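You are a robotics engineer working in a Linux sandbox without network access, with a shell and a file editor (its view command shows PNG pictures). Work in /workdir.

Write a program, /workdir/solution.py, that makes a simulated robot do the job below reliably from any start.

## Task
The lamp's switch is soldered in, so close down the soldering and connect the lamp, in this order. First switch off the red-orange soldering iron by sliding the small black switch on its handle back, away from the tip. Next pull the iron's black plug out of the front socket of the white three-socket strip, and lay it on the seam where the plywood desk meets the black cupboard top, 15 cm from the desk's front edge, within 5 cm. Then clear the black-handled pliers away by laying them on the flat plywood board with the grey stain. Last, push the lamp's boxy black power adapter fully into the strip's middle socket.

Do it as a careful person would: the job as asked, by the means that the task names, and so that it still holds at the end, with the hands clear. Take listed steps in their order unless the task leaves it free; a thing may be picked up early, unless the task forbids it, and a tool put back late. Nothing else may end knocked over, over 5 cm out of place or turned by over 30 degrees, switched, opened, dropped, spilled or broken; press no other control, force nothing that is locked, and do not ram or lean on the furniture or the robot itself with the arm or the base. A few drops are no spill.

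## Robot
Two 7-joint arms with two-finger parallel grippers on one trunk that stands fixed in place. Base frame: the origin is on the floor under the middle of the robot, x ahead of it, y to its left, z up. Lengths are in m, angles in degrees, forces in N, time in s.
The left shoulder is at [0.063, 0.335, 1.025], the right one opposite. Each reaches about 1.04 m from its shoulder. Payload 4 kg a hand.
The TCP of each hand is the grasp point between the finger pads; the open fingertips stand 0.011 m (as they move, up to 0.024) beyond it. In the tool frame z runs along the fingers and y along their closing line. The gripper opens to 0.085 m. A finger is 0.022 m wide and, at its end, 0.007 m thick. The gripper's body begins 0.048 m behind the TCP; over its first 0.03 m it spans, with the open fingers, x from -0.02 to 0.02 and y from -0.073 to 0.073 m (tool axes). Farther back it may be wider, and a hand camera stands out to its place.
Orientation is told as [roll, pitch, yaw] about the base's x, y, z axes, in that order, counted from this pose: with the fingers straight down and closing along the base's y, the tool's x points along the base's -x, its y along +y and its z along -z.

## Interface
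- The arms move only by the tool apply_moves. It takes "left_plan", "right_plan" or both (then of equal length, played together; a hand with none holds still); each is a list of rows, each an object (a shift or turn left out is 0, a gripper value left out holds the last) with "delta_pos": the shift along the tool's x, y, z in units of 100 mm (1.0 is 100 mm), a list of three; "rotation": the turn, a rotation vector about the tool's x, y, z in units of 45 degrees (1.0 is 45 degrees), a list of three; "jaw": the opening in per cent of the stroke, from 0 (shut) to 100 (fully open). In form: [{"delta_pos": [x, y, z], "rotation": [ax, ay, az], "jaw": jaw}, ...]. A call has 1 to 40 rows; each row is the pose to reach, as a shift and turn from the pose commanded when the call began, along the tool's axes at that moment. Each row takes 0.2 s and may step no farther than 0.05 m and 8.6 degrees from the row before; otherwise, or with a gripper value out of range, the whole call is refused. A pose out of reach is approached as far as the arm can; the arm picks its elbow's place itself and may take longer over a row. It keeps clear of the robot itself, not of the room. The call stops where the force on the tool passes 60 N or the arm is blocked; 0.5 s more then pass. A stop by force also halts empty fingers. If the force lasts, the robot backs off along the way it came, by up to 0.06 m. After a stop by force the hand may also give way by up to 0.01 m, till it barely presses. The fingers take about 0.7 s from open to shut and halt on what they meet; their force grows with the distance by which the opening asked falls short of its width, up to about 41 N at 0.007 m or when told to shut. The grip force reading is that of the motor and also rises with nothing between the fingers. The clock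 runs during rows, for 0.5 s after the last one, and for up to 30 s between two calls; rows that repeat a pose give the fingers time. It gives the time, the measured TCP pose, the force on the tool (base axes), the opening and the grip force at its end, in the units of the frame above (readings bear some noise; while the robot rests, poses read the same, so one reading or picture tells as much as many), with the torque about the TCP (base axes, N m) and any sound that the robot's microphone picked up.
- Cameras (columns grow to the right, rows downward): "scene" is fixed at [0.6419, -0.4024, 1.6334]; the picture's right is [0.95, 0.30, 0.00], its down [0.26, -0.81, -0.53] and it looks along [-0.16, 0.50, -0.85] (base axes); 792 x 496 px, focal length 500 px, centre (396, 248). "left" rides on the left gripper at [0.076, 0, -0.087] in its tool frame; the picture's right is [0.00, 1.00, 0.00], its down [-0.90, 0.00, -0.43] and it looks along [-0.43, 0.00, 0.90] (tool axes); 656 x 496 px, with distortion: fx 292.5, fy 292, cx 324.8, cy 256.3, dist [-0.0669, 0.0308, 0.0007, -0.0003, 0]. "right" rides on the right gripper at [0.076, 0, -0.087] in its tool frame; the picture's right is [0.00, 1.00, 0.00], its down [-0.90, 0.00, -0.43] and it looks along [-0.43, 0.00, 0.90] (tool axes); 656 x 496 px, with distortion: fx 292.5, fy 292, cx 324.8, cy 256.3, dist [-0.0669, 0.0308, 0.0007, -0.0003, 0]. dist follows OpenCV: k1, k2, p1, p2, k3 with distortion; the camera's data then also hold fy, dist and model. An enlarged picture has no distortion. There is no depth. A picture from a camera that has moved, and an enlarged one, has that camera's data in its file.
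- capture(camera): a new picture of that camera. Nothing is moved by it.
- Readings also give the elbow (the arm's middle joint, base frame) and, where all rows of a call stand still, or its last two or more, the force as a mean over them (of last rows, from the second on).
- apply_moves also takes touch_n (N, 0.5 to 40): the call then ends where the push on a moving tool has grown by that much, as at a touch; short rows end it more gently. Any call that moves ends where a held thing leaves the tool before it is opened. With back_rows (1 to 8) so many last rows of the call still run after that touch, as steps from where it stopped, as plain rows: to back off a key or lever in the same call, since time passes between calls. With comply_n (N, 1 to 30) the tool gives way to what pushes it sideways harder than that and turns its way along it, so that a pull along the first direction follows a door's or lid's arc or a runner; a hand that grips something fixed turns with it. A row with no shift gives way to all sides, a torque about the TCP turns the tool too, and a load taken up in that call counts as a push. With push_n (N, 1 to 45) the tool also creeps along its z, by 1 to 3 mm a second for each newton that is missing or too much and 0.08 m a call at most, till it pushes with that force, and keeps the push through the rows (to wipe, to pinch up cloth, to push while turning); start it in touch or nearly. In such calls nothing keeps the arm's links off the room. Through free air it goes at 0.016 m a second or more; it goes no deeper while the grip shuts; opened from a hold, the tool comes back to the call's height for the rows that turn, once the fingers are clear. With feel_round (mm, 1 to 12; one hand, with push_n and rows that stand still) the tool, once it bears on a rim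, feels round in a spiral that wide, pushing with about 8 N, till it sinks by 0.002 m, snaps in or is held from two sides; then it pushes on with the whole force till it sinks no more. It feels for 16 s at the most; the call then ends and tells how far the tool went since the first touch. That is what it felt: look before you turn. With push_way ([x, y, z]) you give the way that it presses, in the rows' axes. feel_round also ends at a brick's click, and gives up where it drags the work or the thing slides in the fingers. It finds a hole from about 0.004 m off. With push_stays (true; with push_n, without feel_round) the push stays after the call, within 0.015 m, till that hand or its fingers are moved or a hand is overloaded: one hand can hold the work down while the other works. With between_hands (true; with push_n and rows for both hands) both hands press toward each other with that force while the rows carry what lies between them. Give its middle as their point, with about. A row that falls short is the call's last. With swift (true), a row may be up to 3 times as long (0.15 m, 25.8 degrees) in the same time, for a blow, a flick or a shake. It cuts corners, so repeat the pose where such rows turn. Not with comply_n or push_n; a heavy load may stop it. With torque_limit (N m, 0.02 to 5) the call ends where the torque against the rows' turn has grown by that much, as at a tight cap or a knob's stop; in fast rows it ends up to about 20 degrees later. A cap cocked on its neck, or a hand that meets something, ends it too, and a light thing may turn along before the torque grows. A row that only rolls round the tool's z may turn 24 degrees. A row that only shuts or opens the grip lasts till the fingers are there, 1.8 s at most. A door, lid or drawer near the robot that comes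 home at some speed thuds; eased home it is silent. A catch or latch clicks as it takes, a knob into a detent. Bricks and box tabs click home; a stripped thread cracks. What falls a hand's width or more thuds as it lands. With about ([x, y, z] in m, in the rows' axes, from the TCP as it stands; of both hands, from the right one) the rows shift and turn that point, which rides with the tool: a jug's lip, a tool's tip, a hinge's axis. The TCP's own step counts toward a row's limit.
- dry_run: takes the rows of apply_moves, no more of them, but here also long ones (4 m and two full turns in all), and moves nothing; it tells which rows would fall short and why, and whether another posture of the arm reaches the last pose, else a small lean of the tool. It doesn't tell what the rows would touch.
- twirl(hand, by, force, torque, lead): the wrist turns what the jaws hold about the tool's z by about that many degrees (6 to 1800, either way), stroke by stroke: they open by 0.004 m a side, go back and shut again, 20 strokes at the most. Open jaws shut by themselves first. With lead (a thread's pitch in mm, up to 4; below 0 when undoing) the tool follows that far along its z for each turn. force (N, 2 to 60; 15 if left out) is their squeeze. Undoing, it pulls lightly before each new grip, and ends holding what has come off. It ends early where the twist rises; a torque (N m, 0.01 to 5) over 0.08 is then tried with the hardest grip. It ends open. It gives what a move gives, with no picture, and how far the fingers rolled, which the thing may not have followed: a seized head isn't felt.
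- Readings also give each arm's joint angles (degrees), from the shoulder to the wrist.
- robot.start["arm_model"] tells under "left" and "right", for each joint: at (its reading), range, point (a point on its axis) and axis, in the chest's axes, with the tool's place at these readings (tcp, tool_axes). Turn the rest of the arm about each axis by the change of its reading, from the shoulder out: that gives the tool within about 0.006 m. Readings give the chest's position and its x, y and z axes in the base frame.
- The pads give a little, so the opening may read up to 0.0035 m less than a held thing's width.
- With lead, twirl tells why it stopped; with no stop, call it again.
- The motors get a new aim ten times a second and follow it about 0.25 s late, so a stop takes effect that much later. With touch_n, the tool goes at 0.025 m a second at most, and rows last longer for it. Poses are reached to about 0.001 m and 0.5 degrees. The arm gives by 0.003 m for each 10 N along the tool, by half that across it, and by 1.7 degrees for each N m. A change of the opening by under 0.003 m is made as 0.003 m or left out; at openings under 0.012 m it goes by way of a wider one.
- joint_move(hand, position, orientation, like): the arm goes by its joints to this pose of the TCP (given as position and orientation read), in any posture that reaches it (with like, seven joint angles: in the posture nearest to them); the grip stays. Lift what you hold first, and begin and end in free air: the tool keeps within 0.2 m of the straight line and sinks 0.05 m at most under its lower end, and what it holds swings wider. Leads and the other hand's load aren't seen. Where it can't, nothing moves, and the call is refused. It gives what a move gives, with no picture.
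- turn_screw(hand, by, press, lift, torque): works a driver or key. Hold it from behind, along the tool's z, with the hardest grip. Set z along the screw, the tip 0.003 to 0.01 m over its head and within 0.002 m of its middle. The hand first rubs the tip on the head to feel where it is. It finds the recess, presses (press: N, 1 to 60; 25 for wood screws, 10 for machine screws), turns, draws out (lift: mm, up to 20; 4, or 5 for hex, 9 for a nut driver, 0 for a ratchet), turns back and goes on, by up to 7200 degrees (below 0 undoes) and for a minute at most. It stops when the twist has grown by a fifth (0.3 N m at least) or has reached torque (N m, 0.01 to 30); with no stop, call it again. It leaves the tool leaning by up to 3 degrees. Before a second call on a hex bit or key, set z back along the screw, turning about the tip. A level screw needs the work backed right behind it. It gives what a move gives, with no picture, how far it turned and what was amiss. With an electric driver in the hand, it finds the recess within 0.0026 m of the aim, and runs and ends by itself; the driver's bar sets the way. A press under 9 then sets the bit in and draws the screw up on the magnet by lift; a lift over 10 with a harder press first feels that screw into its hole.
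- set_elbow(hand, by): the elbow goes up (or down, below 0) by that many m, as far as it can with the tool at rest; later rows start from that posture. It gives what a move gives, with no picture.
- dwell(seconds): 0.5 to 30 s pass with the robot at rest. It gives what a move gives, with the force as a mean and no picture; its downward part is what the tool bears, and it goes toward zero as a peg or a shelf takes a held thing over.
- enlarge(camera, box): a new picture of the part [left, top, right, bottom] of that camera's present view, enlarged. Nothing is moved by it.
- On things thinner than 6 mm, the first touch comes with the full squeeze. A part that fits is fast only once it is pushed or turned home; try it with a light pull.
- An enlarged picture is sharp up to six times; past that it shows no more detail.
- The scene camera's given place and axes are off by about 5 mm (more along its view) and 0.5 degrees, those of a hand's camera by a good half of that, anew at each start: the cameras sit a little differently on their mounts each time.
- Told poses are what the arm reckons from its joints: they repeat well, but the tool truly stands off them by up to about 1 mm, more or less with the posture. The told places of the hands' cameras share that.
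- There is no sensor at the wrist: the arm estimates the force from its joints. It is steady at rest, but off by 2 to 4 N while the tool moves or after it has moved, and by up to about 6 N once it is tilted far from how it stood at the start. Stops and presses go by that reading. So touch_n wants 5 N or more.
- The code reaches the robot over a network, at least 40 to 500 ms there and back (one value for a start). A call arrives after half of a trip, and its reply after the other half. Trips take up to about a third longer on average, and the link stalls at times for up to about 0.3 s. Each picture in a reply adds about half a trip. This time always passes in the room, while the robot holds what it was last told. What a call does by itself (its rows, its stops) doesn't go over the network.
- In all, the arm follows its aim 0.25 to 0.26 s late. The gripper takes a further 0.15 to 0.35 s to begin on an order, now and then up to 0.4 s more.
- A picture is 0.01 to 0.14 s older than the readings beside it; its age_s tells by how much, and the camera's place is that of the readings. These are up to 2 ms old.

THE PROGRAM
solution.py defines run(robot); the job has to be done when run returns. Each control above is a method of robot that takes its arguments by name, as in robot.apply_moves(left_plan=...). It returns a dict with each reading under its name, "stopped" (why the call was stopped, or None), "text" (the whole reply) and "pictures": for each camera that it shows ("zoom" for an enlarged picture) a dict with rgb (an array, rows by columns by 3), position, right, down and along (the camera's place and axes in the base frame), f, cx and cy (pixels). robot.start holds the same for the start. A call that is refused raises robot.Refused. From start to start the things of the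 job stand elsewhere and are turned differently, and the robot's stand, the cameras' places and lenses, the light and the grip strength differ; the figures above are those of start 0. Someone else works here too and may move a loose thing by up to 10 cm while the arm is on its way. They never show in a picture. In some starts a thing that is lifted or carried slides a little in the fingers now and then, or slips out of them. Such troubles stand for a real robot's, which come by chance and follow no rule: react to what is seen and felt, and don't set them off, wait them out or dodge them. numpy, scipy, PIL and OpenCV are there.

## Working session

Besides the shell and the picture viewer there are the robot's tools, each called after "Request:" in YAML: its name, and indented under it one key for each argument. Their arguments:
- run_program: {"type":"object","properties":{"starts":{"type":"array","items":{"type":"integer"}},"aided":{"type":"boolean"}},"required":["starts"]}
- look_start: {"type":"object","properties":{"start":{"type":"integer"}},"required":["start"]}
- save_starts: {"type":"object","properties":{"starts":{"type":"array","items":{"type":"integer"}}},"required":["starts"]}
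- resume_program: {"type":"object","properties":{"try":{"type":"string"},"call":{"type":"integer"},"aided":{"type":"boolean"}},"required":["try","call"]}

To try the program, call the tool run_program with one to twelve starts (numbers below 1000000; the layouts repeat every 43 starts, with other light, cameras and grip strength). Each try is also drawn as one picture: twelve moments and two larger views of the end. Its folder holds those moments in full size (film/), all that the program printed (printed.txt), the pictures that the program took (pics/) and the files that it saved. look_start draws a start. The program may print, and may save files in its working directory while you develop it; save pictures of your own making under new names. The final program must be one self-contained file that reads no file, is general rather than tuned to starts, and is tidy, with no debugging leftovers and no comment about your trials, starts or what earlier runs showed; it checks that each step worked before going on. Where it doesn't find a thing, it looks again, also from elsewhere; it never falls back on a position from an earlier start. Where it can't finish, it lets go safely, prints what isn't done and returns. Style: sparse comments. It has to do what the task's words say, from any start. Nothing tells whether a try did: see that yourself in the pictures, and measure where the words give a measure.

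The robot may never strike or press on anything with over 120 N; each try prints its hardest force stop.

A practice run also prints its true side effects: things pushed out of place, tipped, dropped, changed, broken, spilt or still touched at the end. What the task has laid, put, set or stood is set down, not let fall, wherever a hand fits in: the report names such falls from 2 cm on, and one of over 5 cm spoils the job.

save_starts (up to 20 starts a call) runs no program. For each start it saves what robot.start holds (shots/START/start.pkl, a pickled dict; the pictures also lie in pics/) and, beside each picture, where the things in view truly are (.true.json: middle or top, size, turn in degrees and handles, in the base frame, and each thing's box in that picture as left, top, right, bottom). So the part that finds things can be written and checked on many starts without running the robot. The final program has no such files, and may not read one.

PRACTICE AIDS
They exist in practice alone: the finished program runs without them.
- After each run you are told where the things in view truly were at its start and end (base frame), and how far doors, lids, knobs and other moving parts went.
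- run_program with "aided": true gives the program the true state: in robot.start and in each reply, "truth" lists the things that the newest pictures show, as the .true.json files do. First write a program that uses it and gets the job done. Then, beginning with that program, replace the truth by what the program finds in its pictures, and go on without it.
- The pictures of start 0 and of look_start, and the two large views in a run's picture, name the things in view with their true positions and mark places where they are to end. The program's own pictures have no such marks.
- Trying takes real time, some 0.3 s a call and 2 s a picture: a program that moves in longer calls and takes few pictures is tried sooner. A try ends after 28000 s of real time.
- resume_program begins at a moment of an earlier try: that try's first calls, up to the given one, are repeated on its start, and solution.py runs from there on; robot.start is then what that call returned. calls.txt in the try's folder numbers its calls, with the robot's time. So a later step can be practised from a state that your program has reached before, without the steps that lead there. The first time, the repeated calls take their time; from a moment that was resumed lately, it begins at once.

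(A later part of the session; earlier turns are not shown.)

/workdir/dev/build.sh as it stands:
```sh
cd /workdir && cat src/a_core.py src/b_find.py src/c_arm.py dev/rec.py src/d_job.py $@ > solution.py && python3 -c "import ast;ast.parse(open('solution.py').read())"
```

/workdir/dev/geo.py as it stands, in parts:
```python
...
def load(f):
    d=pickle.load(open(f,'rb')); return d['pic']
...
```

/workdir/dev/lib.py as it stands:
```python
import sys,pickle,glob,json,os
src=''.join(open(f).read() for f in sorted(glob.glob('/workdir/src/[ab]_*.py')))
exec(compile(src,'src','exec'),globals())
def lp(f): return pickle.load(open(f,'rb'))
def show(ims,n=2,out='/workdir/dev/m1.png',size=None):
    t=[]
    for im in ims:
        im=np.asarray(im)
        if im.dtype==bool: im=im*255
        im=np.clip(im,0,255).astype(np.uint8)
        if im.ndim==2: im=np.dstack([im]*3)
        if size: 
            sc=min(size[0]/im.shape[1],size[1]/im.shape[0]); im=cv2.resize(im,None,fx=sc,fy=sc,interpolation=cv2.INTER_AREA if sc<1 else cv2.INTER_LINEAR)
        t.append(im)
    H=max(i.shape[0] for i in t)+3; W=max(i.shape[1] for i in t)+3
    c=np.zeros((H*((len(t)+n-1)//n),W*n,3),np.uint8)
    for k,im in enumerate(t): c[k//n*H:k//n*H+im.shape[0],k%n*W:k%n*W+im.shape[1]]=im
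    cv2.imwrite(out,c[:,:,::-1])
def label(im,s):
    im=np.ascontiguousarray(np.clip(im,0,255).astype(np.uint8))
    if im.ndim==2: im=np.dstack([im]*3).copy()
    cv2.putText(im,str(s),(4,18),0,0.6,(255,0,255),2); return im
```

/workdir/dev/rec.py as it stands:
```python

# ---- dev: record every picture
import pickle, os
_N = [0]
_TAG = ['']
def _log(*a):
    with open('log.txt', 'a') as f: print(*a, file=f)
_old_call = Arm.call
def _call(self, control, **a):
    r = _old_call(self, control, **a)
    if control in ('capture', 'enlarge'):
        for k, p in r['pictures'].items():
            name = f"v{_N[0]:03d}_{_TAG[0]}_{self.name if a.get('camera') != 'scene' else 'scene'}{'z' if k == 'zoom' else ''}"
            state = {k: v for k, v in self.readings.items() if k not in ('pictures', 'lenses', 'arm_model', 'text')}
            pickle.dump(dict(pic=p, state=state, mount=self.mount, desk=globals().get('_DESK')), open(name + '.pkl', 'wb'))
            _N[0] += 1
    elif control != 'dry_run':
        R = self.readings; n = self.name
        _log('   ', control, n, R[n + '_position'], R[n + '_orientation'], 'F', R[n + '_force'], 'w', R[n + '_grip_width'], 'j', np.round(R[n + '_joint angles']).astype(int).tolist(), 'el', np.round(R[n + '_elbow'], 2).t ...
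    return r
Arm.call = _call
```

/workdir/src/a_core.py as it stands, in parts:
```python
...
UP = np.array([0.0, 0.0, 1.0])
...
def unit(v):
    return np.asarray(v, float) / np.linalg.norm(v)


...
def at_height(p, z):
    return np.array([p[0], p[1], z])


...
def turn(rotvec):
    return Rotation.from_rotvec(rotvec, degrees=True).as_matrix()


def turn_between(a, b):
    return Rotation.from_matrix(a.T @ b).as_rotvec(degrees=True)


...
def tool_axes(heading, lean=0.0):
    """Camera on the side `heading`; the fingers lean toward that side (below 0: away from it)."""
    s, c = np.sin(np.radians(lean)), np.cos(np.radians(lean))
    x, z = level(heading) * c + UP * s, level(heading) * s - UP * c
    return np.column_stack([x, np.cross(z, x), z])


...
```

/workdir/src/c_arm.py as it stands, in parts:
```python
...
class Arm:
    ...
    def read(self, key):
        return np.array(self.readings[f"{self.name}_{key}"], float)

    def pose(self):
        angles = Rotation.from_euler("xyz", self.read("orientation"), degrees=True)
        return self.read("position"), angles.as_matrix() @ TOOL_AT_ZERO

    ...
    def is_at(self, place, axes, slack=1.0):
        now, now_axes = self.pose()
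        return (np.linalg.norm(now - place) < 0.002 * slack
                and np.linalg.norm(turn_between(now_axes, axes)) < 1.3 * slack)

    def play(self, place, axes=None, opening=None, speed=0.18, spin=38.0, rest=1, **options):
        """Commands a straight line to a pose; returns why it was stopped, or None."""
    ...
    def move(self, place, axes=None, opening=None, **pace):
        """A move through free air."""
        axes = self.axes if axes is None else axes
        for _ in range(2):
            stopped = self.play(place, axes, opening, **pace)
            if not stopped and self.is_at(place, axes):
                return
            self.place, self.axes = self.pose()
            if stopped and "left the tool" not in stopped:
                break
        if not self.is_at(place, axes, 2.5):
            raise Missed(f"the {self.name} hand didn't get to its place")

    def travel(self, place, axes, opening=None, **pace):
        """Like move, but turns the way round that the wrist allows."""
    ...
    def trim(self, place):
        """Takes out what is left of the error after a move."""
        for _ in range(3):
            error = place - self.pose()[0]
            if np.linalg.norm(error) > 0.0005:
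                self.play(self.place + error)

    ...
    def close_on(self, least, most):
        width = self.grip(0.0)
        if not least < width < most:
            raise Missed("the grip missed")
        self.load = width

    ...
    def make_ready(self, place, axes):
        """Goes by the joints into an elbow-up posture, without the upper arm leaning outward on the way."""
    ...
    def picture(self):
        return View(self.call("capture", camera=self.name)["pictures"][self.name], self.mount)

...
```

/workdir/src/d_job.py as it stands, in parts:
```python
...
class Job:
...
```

View /workdir/dev/m1.png

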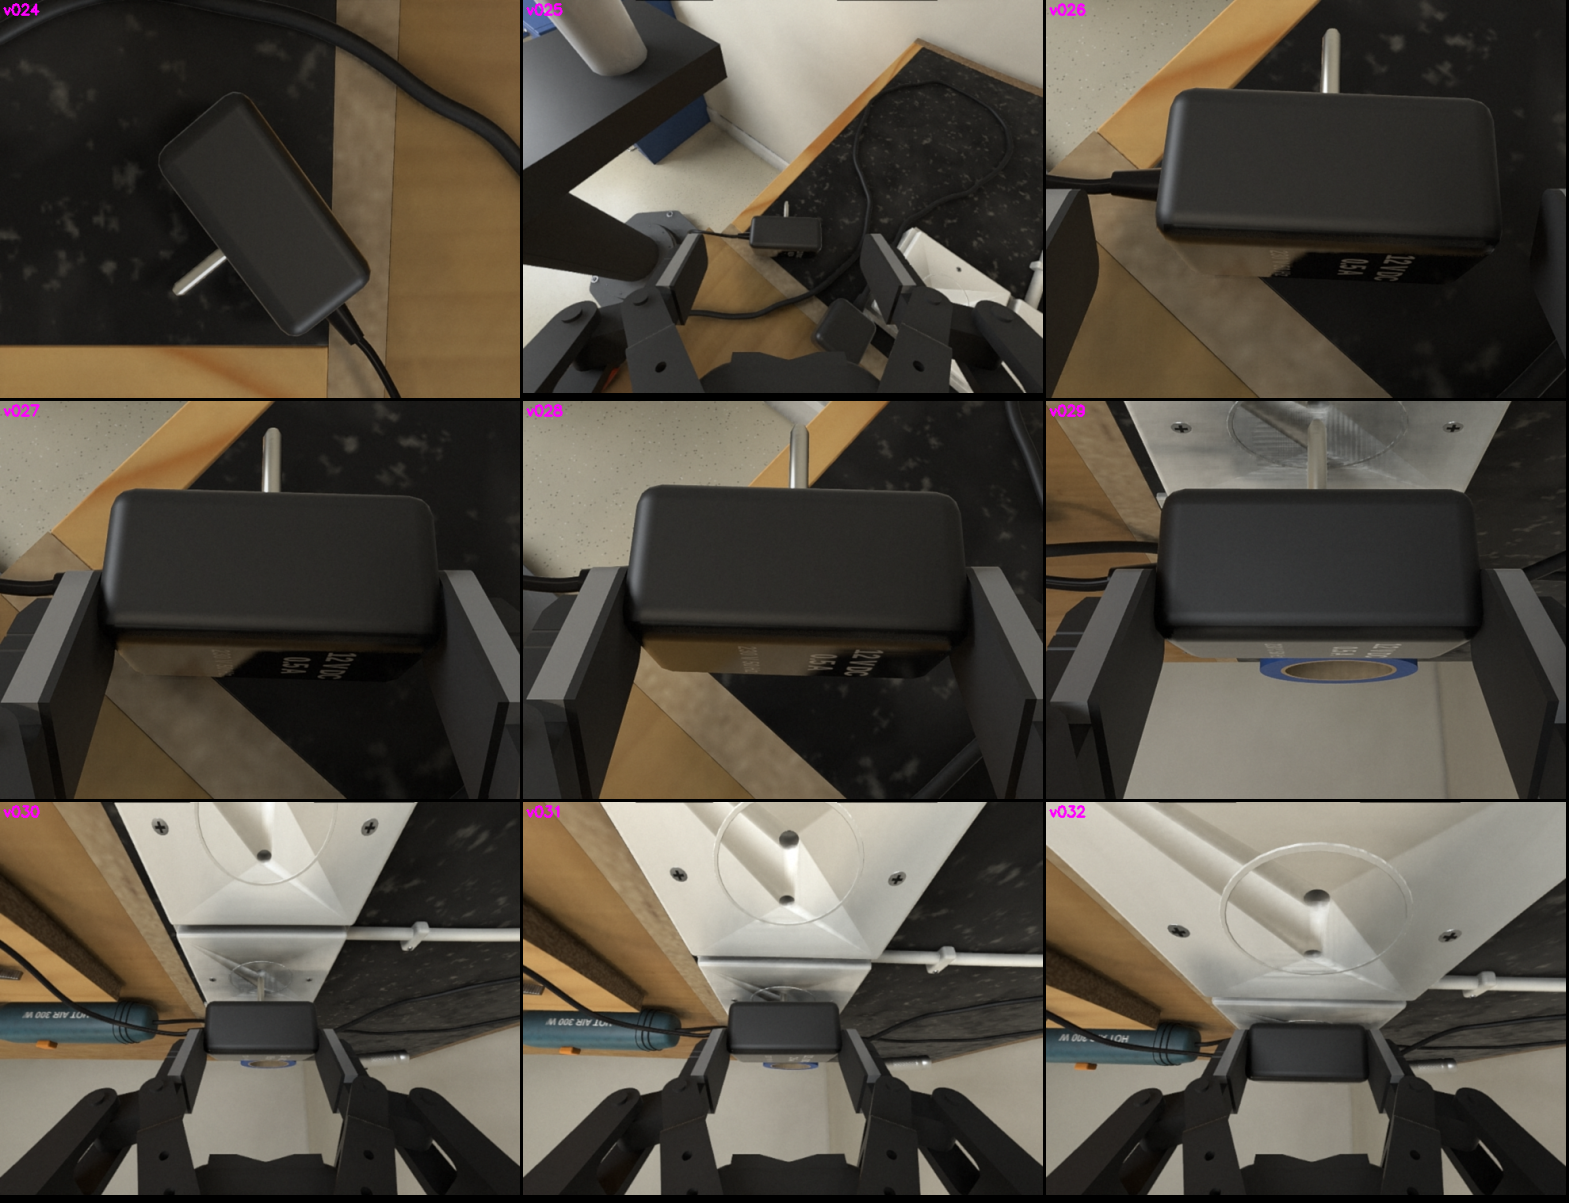

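```bash
cd /workdir && tail -5 runs/014_start2/calls.txt; cat > solution.py <<'E'
import numpy as np
def run(robot):
    f=open('log.txt','w')
    def lg(t,r): print(t,r['t'],r['left_position'],r['left_orientation'],r['left_force'],r.get('left_mean force'),r['left_wrist_torque'],r['left_grip_width'],r['left_joint angles'],'|',r['text'].split('chest axes')[-1].split('\n',1)[-1],file=f,flush=True)
    for i in range(12):
        r=robot.apply_moves(left_plan=[{"delta_pos":[0,0,-0.04]}]*2); lg(i,r)
        if r['left_position'][2]>0.825: break
    r=robot.dwell(seconds=2); lg('dw',r)
E
```

```text
54 97.3 s apply_moves
55 100.5 s apply_moves
56 102.4 s apply_moves
57 105.3 s apply_moves
58 108.3 s apply_moves
```

Request:
resume_program:
  try: "014_start2"
  call: 56
  aided: true

```text
start 2: the program ran to its end; ended at 117 s after 13 calls; force stops 0; side effects: soldering iron plug is still touched; picture: runs/015_start2/film.png
truly, at the start (base frame, m): soldering iron switch middle [0.518, -0.054, 0.784], slid to 0.007 (shut 0.0, open 0.007); soldering iron plug middle [0.705, 0.26, 0.783], turned -180.0 degrees; flat-nose pliers middle [0.624, -0.299, 0.756], turned -90.0 degrees; plywood offcut middle [0.78, 0.02, 0.759], turned -90.0 degrees; lamp power adapter middle [0.566, 0.225, 0.77], turned -58.0 degrees; socket middle [0.795, 0.26, 0.776], turned 180.0 degrees; wired switch rocker middle [0.492, -0.229, 0.765], turned to -8.0 degrees (shut -8.0, open 8.0); wired rocker switch middle [0.498, -0.222, 0.759], turned -36.0 degrees; pliers handle middle [0.618, -0.36, 0.755], turned to 41.0 degrees (shut 0.0, open 44.0); switch feed wire middle [0.487, -0.223, 0.741]; switch wire middle [0.535, -0.194, 0.755]; lamp return wire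 middle [0.533, -0.189, 0.754]; twisted wire joint middle [0.483, -0.188, 0.751], turned 134.0 degrees; threaded heat-shrink sleeve middle [0.479, -0.224, 0.732], turned 165.0 degrees; threaded heat-shrink sleeve middle [0.559, -0.189, 0.757], turned -147.0 degrees; supply return wire middle [0.481, -0.207, 0.737]
truly, at the end (base frame, m): soldering iron switch middle [0.518, -0.047, 0.784], slid to 0.0 (shut 0.0, open 0.007); soldering iron plug middle [0.704, 0.26, 0.785], turned 180.0 degrees; flat-nose pliers middle [0.624, -0.299, 0.756], turned -90.0 degrees; plywood offcut middle [0.78, 0.02, 0.759], turned -90.0 degrees; lamp power adapter middle [0.566, 0.225, 0.77], turned -58.0 degrees; socket middle [0.795, 0.26, 0.776], turned 180.0 degrees; soldering iron cord middle [0.625, 0.386, 0.757]; heat gun plug middle [0.885, 0.26, 0.783], turned 180.0 degrees; pine drawer middle [0.698, 0.41, 0.619], slid to 0.0 (shut 0.0, open 0.36); heat gun cord middle [0.929, 0.409, 0.757]; heat gun middle [0.9, 0.033, 0.772], turned -90.0 degrees; heat gun switch middle [0.9, 0.035, 0.797], slid to 0.0 (shut 0.0, open 0.009); solder wire middle [0.61, -0.034, 0.751]; soldering iron middle [0.519, -0.04, 0.766], turned -95.0 degrees; wired switch rocker middle [0.492, -0.229, 0.765], turned to -8.0 degrees (shut -8.0, open 8.0); wired rocker switch middle [0.498, -0.222, 0.759], turned -36.0 degrees
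truly, parts that move: soldering iron switch slides from 0 (shut) to 7 (open) mm: 7 at the start, -0 to 7 on the way, 0 at the end; wired switch rocker turns from -8 (shut) to 8 (open) degrees: -8 at the start, -8 to -8 on the way, -8 at the end; pliers handle turns from 0 (shut) to 44 (open) degrees: 41 at the start, 41 to 41 on the way, 41 at the end; heat gun switch slides from 0 (shut) to 9 (open) mm: 0 at the start, 0 to 0 on the way, 0 at the end; pine drawer slides from 0 (shut) to 360 (open) mm: 0 at the start, 0 to 0 on the way, 0 at the end
```

```bash
cd /workdir && cat runs/015_start2/log.txt | cut -c1-330
```

```text
0 103.3 [0.7046, 0.2588, 0.8066] [0.0, 0.1, -90.0] [0.9, -0.5, -4.1] None [0.1, -0.04, 0.13] 0.036 [-157.3, -66.7, -126.9, 53.5, -48.6, 77.9, -71.6] | : [[1.0, 0.0, -0.0002], [0.0, 1.0, -0.0001], [0.0002, 0.0001, 1.0]]
1 104.3 [0.7046, 0.2588, 0.8066] [-0.1, 0.1, -90.0] [2.8, -0.3, -10.9] None [0.07, -0.25, 0.12] 0.036 [-157.3, -66.7, -126.8, 53.5, -48.7, 78.0, -71.6] | : [[1.0, 0.0, -0.0004], [0.0, 1.0, -0.0001], [0.0004, 0.0001, 1.0]]
2 105.3 [0.7046, 0.2588, 0.8066] [-0.1, 0.1, -90.0] [4.4, -0.4, -15.3] None [0.05, -0.34, 0.1] 0.036 [-157.3, -66.7, -126.8, 53.5, -48.7, 78.0, -71.6] | : [[1.0, 0.0, -0.0005], [0.0, 1.0, -0.0001], [0.0005, 0.0001, 1.0]]
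3 106.3 [0.7043, 0.2589, 0.8078] [-0.2, 0.1, -90.0] [5.7, -0.6, -17.0] None [0.08, -0.39, 0.05] 0.036 [-157.3, -66.7, -126.6, 53.4, -48.7, 78.4, -71.6] | : [[1.0, 0.0, -0.0006], [0.0, 1.0, -0.0002], [0.0006, 0.0002, 1.0]]
4 107.2 [0.7043, 0.2589, 0.8078] [-0.2, 0.2, -90.0] [8.8, -1.2, -18.5] None [0.03, -0.52, 0.06] 0.036 [-157.2, -66.7, -126.5, 53.4, -48.7, 78.4, -71.6] | : [[1.0, 0.0, -0.0007], [0.0, 1.0, -0.0001], [0.0007, 0.0001, 1.0]]
5 108.2 [0.7043, 0.2588, 0.8079] [-0.2, 0.2, -90.0] [11.3, -1.9, -19.6] None [0.01, -0.62, 0.06] 0.036 [-157.1, -66.8, -126.4, 53.3, -48.8, 78.5, -71.6] | : [[1.0, 0.0, -0.0008], [0.0, 1.0, -0.0001], [0.0008, 0.0001, 1.0]]
6 109.2 [0.7044, 0.2588, 0.808] [-0.3, 0.3, -90.1] [13.7, -2.6, -20.6] None [-0.02, -0.72, 0.07] 0.036 [-157.1, -66.8, -126.2, 53.2, -48.8, 78.6, -71.7] | : [[1.0, 0.0, -0.0009], [0.0, 1.0, -0.0001], [0.0009, 0.0001, 1.0]]
7 110.1 [0.7044, 0.2587, 0.8081] [-0.4, 0.4, -90.1] [15.8, -3.1, -21.4] None [-0.06, -0.82, 0.08] 0.036 [-157.1, -66.9, -126.1, 53.1, -48.8, 78.8, -71.7] | : [[1.0, 0.0, -0.001], [0.0, 1.0, -0.0001], [0.001, 0.0001, 1.0]]
8 111.1 [0.7044, 0.2587, 0.8082] [-0.5, 0.5, -90.1] [18.1, -3.6, -22.0] None [-0.08, -0.87, 0.09] 0.036 [-157.1, -67.0, -126.0, 52.9, -48.8, 79.0, -71.8] | : [[1.0, 0.0, -0.001], [0.0, 1.0, -0.0001], [0.001, 0.0001, 1.0]]
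9 112.6 [0.7043, 0.2585, 0.8087] [-0.3, 0.6, -90.1] [-0.1, 0.3, -2.1] None [0.1, -0.36, 0.07] 0.036 [-156.9, -67.1, -125.6, 52.8, -49.1, 79.0, -71.7] | stops so far: 1
stopped in row 2 (left hand): the arm was blocked; the commanded pose is now the measured one
10 113.5 [0.7043, 0.2585, 0.8087] [-0.3, 0.6, -90.1] [2.2, 0.7, -7.5] None [0.13, -0.47, 0.06] 0.036 [-156.9, -67.1, -125.5, 52.8, -49.1, 79.0, -71.7] | stops so far: 1
11 114.5 [0.7043, 0.2585, 0.8087] [-0.4, 0.6, -90.1] [4.1, 0.4, -12.3] None [0.08, -0.45, 0.06] 0.036 [-156.9, -67.1, -125.5, 52.9, -49.2, 79.1, -71.7] | stops so far: 1
dw 117.1 [0.7043, 0.2585, 0.8087] [-0.4, 0.6, -90.1] [4.1, 0.4, -12.1] [4.22, 0.43, -12.31] [0.09, -0.41, 0.07] 0.036 [-156.9, -67.1, -125.5, 52.9, -49.2, 79.1, -71.7] | stops so far: 1
```

```bash
cd /workdir && python3 - <<'E'
exec(open('dev/lib.py').read())
s=lp('shots/2/start.pkl')
print(s['arm_model']['left']); print(s['left_joint angles'], s['chest position'])
fs=['runs/014_start15/v013_unplug_leftz.pkl','runs/014_start15/v014_unplug_left.pkl','runs/014_start15/v015_unplug_left.pkl','runs/014_start15/v016_unplug_leftz.pkl']
show([label(lp(f)['pic']['rgb'],os.path.basename(f)[:4]) for f in fs],2,size=(700,530))
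E
```

```text
{'at': [-105.43, -33.87, -76.5, 91.95, -33.07, 95.79, -152.16], 'range': [[-175.0, 175.0], [-126.0, 126.0], [-175.0, 175.0], [2.0, 145.0], [-175.0, 175.0], [-117.0, 117.0], [-175.0, 175.0]], 'point': [[0.06, 0.33, -0.1284], [0.0548, 0.3286, 0.0], [0.0799, 0.2139, 0.1747], [0.1139, 0.0963, 0.3459], [0.3001, 0.1883, 0.3637], [0.3935, 0.2373, 0.3745], [0.3937, 0.237, 0.207]], 'axis': [[0.0, 0.0, -1.0], [-0.964, -0.2661, 0.0], [0.1483, -0.5372, 0.8303], [-0.4398, 0.7162, 0.5419], [0.8802, 0.4635, 0.1018], [-0.4658, 0.8849, -0.001], [0.0012, -0.0005, -1.0]], 'slides': [False, False, False, False, False, False, False], 'tcp': [0.3939, 0.2369, 0.065], 'tool_axes': [[-1.0, 0.0012, -0.0012], [0.0012, 1.0, -0.0005], [0.0012, -0.0005, -1.0]]}
[-105.4, -33.9, -76.5, 91.9, -33.1, 95.8, -152.2] [-0.0001, -0.0001, 1.0246]
```

View /workdir/dev/m1.png

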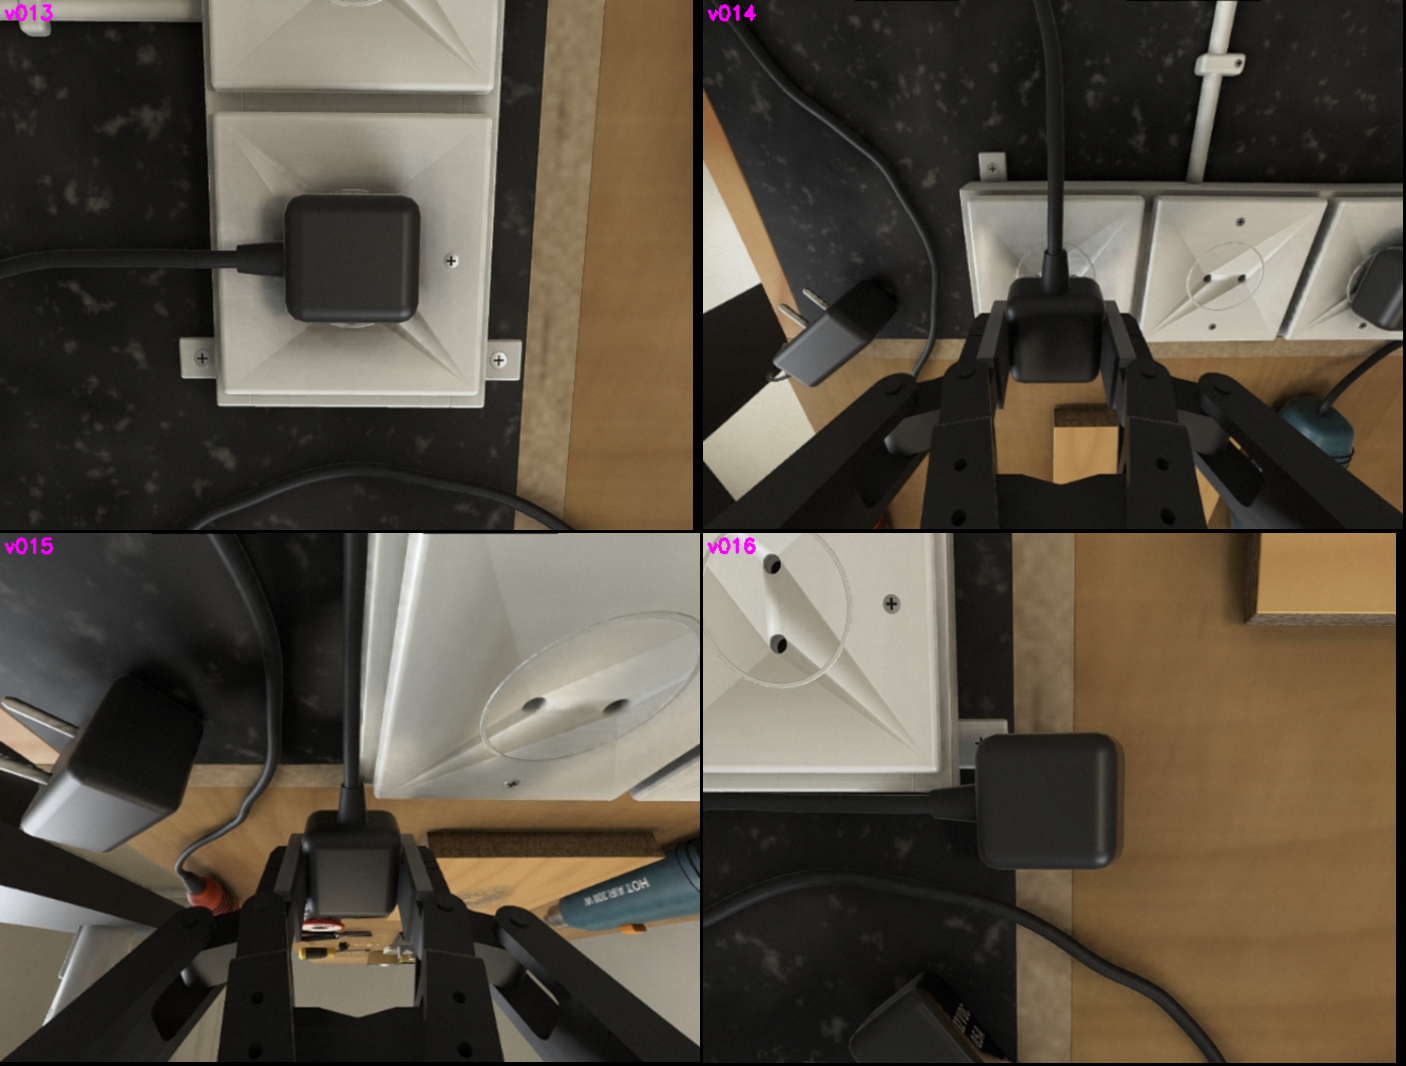

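```bash
cd /workdir && cat > dev/torq.py <<'E'
exec(open('/workdir/dev/lib.py').read())
S=lp('/workdir/shots/2/start.pkl'); M=S['arm_model']['left']
P0=np.array(M['point'])+[0,0,1.0246]; A0=np.array(M['axis']); A0/=np.linalg.norm(A0,axis=1)[:,None]; Q0=np.array(M['at']); T0=np.array(M['tcp'])+[0,0,1.0246]; R0=np.array(M['tool_axes']); R0=Rotation.from_matrix(R0).as_matrix()
LIM=np.array(M['range'])
def fk(q):
    R=np.eye(3); t=np.zeros(3); P=[];A=[]
    for i in range(7):
        p=R@P0[i]+t; a=R@A0[i]; P.append(p);A.append(a)
        Ri=turn(a*(q[i]-Q0[i])); R=Ri@R; t=Ri@(t-p)+p
    return np.array(P),np.array(A),R@T0+t,R@R0
def grav(q):
    P,A,T,R=fk(q)
    z=R[:,2]
    coms=[(1,1.1636,P[1]+(P[2]-P[1])*0.47),(2,1.1636,P[2]+(P[3]-P[2])*0.56),(3,0.93,P[3]+(P[4]-P[3])*0.36),(4,0.678,P[4]+(P[5]-P[4])*0.6),(5,0.678,P[5]+z*0.045),(6,0.5,P[5]+z*0.136),(6,1.1,P[5]+z*0.21)]
    tau=np.zeros(7)
    for k,m,c in coms:
        for j in range(k+1): tau[j]+=A[j]@np.cross(c-P[j],[0,0,9.81*m])
    J=np.array([np.cross(A[j],T-P[j]) for j in range(7)])
    return tau,J,P
TM=np.array([39,39,39,39,9,9,9.])
def maxf(q,d=UP):
    tau,J,P=grav(q); g=J@d
    f=np.where(abs(g)>1e-4,(np.sign(g)*TM-tau)/np.where(abs(g)>1e-4,g,1),1e3)
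    return f.min(),int(f.argmin())+1
def ik(place,axes,q0,ey=None):
    def r(q):
        P,A,T,R=fk(q)
        o=[(T-place)*100,turn_between(R,axes)/2,(q-q0)*1e-3]
        if ey is not None:
            n=unit(P[5]-P[1]); e=P[3]-P[1]; e=e-n*(e@n); u=unit(UP-n*n[2]); s=np.cross(n,u)
            o.append([(np.degrees(np.arctan2(e@s,e@u))-ey)/5])
        return np.concatenate(o)
    s=optimize.least_squares(r,np.clip(q0,LIM[:,0]+1,LIM[:,1]-1),bounds=(LIM[:,0],LIM[:,1])); return s.x,s.cost
if __name__=='__main__':
    q=np.array([-157.3, -66.7, -126.9, 53.5, -48.6, 77.9, -71.6])
    tau,J,P=grav(q); print(fk(q)[2],P[3],tau.round(1),maxf(q))
    for F in ([-5.7,.6,17],[-11.3,1.9,19.6],[-18.1,3.6,22]): print((tau+J@F).round(1))
    for pl in ([0.705,0.26,0.806],[0.705,0.36,0.806],[0.655,0.36,0.806]):
      print(pl)
      for hd,ln in ((90,0),(90,20),(90,40),(90,-20),(90,-40),(0,20),(0,35),(0,50),(180,-20),(180,-35),(180,-50)):
        out=[]
        for sw in (-30,0,30,50,70,90):
            q0=np.array([25,55,50,70,-40,70,-hd*0.8])
            q,c=ik(np.array(pl),tool_axes(hd,ln),q0,sw)
            out.append('%5.1f(j%d)'%maxf(q) if c<0.05 else '    -    ')
        print('  ',hd,ln,*out)
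E
python3 dev/torq.py
```

```text
[0.70488634 0.25851191 0.80683556] [0.41233854 0.16575657 1.18635344] [ 0.  26.4  5.4 -6.2  0.  -0.   0. ] (np.float64(20.26457539315532), 2)
[ 0.  35.8  8.1 -7.6  0.7  1.6  0. ]
[-0.4 36.2  8.6 -6.1  1.6  3.1  0. ]
[-1.  36.1  9.  -4.1  2.8  5.   0. ]
[0.705, 0.26, 0.806]
   90 0  19.7(j2)  19.0(j2)  20.1(j2)  21.3(j2)  22.1(j2)  22.2(j2)
   90 20  18.0(j2)  18.4(j2)  20.1(j2)  21.6(j2)  22.8(j2)  23.1(j2)
   90 40  16.6(j2)  17.5(j2)  19.2(j2)  20.5(j2)  21.6(j2)  22.1(j2)
   90 -20  21.3(j2)  19.4(j2)  19.3(j2)  20.0(j2)  20.5(j2)  20.5(j2)
   90 -40  22.2(j2)  19.4(j2)  18.4(j2)  18.5(j2)  18.8(j2)     -    
   0 20  25.8(j2)  23.7(j2)  27.1(j2)  30.6(j2)  32.8(j2)  32.9(j2)
   0 35  29.1(j2)  26.3(j2)  31.5(j2)  36.9(j2)  40.5(j2)  41.3(j2)
   0 50  30.4(j2)  27.7(j2)  33.7(j2)  40.4(j2)  36.3(j5)  33.7(j5)
   180 -20     -         -      27.2(j2)  30.7(j2)  32.9(j2)  33.1(j2)
   180 -35  29.2(j2)  26.4(j2)  31.6(j2)  37.0(j2)  40.7(j2)  41.4(j2)
   180 -50  30.4(j2)  27.6(j6)  33.8(j2)  40.4(j2)  36.1(j5)  33.5(j5)
[0.705, 0.36, 0.806]
   90 0  20.1(j2)  19.3(j2)  20.4(j2)  21.7(j2)  22.6(j2)  22.7(j2)
   90 20  19.1(j2)  19.4(j2)  21.7(j2)  23.8(j2)  25.2(j2)  25.6(j2)
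   90 40  18.1(j2)  19.2(j2)  22.1(j2)  24.6(j2)  26.6(j2)  27.4(j2)
   90 -20  20.5(j2)  18.9(j2)  18.8(j2)  19.3(j2)  19.7(j2)  19.8(j2)
   90 -40  20.1(j2)  18.2(j2)  17.4(j2)  17.4(j2)  17.5(j2)     -    
   0 20  26.6(j2)  24.0(j2)  27.1(j2)  30.4(j2)  32.4(j2)  32.5(j2)
   0 35  30.6(j2)  26.6(j2)  30.8(j2)  35.5(j2)  38.6(j2)  39.2(j2)
   0 50  32.4(j2)  27.7(j6)  32.2(j2)  37.5(j2)  31.3(j5)  29.1(j5)
   180 -20     -      24.1(j2)  27.2(j2)  30.5(j2)  32.6(j2)  32.7(j2)
   180 -35  30.7(j2)  26.7(j2)  30.9(j2)  35.6(j2)  38.7(j2)  39.3(j2)
   180 -50  32.4(j2)     -      32.3(j2)  37.6(j2)  31.2(j5)  28.9(j5)
[0.655, 0.36, 0.806]
   90 0  26.0(j2)  24.4(j2)  26.6(j2)  28.9(j2)  30.5(j2)  30.5(j2)
   90 20  24.3(j2)  24.6(j2)  28.8(j2)  32.6(j2)  35.3(j2)  35.8(j2)
   90 40  22.7(j2)  24.4(j2)  29.9(j2)  34.7(j2)  38.6(j2)  38.9(j5)
   90 -20  27.1(j2)  23.9(j2)  24.0(j2)  25.1(j2)  25.9(j2)  26.0(j2)
   90 -40  27.0(j2)  23.2(j2)  21.9(j2)  22.2(j2)  22.6(j2)     -    
   0 20  33.5(j2)  29.4(j2)  34.1(j2)  38.9(j2)  41.6(j2)  41.4(j2)
   0 35  37.6(j2)  32.0(j2)  37.8(j2)  44.0(j2)  45.7(j5)  42.8(j5)
   0 50  38.8(j2)  27.6(j6)  38.4(j2)  38.8(j5)  30.1(j5)  27.9(j5)
   180 -20     -      29.5(j2)  34.2(j2)  39.0(j2)  41.7(j2)  41.6(j2)
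   180 -35  37.7(j2)  32.1(j2)  37.9(j2)  44.0(j2)  45.3(j5)  42.5(j5)
   180 -50  38.9(j2)     -      38.4(j2)  38.6(j5)  30.0(j5)  27.8(j5)
```

```bash
cd /workdir && python3 - <<'E'
import json,glob
out={}
for n in range(45):
    for f in glob.glob(f'shots/{n}/pics/*scene*.true.json'):
        t=json.load(open(f))
        if n==0: print(str(t)[:700])
        th=t if isinstance(t,list) else t.get('things',t)
        for o in th:
            if 'offcut' in o.get('name',''): out.setdefault((round(o['middle'][0]-0.73,2),round(o['middle'][1]-0.12,2)),[]).append(n)
for k in sorted(out): print(k,out[k])
E
cat dev/base.py | head -30
```

```text
{'time_s': 0.0, 'things': [{'name': 'soldering iron switch', 'centre': [0.468, 0.046, 0.784], 'moves': 'slides', 'axis': [-0.11, -0.99, 0.01], 'now': 0.007, 'shut_open': [0.0, 0.007]}, {'name': 'soldering iron plug', 'centre': [0.655, 0.36, 0.783], 'size': [0.036, 0.04, 0.042], 'yaw': 180.0, 'tilt': 0, 'foot_top_z': [0.762, 0.804], 'box': [501, 162, 521, 185]}, {'name': 'flat-nose pliers', 'centre': [0.573, -0.199, 0.756], 'size': [0.067, 0.168, 0.011], 'yaw': -90.0, 'tilt': 0, 'foot_top_z': [0.75, 0.761], 'box': [357, 383, 441, 450]}, {'name': 'plywood offcut', 'centre': [0.716, 0.11, 0.759], 'size': [0.22, 0.15, 0.018], 'yaw': -86.0, 'tilt': 0, 'foot_top_z': [0.75, 0.768], 'box': [467, 231
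import numpy as np, cv2, pickle
from scipy.spatial.transform import Rotation as Rot
R0 = np.diag([-1.0, 1.0, -1.0])
def rpy(r, p, y):
    return Rot.from_euler('xyz', [r, p, y], degrees=True).as_matrix() @ R0
def to_rpy(R):
    return Rot.from_matrix(R @ R0).as_euler('xyz', degrees=True)
class Bot:
    def __init__(s, robot):
        s.r = robot; s.last = dict(robot.start); s.n = 0
    def upd(s, o):
        s.last.update(o); return o
    def pose(s, h):
        return np.array(s.last[h + '_position'], float), rpy(*s.last[h + '_orientation'])
    def rows(s, h, p, R=None, jaw=None, step=0.04, turn=8.0):
        p0, Rc = s.pose(h)
        R = Rc if R is None else R
        d = Rc.T @ (np.array(p) - p0); w = Rot.from_matrix(Rc.T @ R).as_rotvec(degrees=True)
        n = int(max(1, np.ceil(np.linalg.norm(d) / step), np.ceil(np.linalg.norm(w) / turn)))
        out = []
        for i in range(1, n + 1):
            row = {'delta_pos': list(map(float, d * i / n / 0.1)), 'rotation': list(map(float, w * i / n / 45))}
            if jaw is not None: row['jaw'] = jaw
            out.append(row)
        return out
    def move(s, h, p, R=None, jaw=None, step=0.04, turn=8.0, hold=1, **kw):
        rows = s.rows(h, p, R, jaw, step, turn)
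        rows += [rows[-1]] * hold
        o = s.upd(s.r.apply_moves(**{h + '_plan': rows}, **kw))
        print(h, 'to', np.round(p, 4), '->', o[h + '_position'], o[h + '_orientation'], 'F', o[h + '_force'], 'w', o[h + '_grip_width'], o['stopped'], list(o['pictures']))Traceback (most recent call last):
  File "<stdin>", line 9, in <module>
KeyError: 'middle'
```

```bash
cd /workdir && python3 - <<'E'
import json,glob
out={}
for n in range(45):
    c=None
    for f in glob.glob(f'shots/{n}/pics/*.true.json'):
        for o in json.load(open(f))['things']:
            if o['name']=='soldering iron plug': c=(round(o['centre'][0],3),round(o['centre'][1],3))
    out.setdefault(str(c),[]).append(n)
for k in sorted(out): print(k,out[k])
E
python3 - <<'E'
import re
s=open('/workdir/src/c_arm.py').read()
s=s.replace('''            if not stopped and self.is_at(place, axes):
                return
            self.place, self.axes = self.pose()
            if stopped and "left the tool" not in stopped:
                break
''','''            if self.is_at(place, axes) or stopped and "left the tool" not in stopped:
                break
''')
open('/workdir/src/c_arm.py','w').write(s)
s=open('/workdir/dev/rec.py').read()
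s=s.replace("(r['stopped'] or '')[:110])","r['text'].split('chest axes')[-1].partition('\\n')[2].replace('\\n',' ~ ').replace('the force on the tool changed by as much as was asked','TOUCH')[:260])")
open('/workdir/dev/rec.py','w').write(s)
E
cat > dev/ex8.py <<'E'

def run(robot):
    job = Job(robot); arm = job.left
    arm.make_ready(np.array([0.5, 0.24, 1.12]), tool_axes(0, 12))
    arm.picture()
    T = {o['name']: o for o in arm.readings['truth']}
    c = np.array(T['soldering iron plug']['centre']); place = at_height(c, 0.806)
    arm.travel(place + 0.06 * UP, tool_axes(90), 0.06)
    arm.move(place, speed=0.05); arm.trim(place); arm.close_on(0.03, 0.044)
    f0 = arm.read('force'); p0 = arm.pose()[0]
    for i in range(22):
        f = arm.read('force') - f0
        arm.play(arm.place + 0.002 * UP + f * [1, 1, 0] * 0.0003)
        _log('PULL', i, np.round((arm.pose()[0] - p0) * 1000, 1), np.round(arm.read('force') - f0, 1))
        if arm.pose()[0][2] > p0[2] + 0.02: break
E
sh dev/build.sh dev/ex8.py
```

```text
(0.605, 0.31) [7, 15, 21, 27, 31, 34, 37]
(0.605, 0.36) [4, 12, 18, 24]
(0.655, 0.26) [6, 14, 20, 26, 30]
(0.655, 0.31) [9, 17, 23, 29, 33, 36, 39, 41, 42]
(0.655, 0.36) [0, 8, 16, 22, 28, 32, 35, 38, 40, 43]
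(0.705, 0.26) [2, 10]
(0.705, 0.31) [1, 5, 13, 19, 25, 44]
(0.705, 0.36) [3, 11]
```

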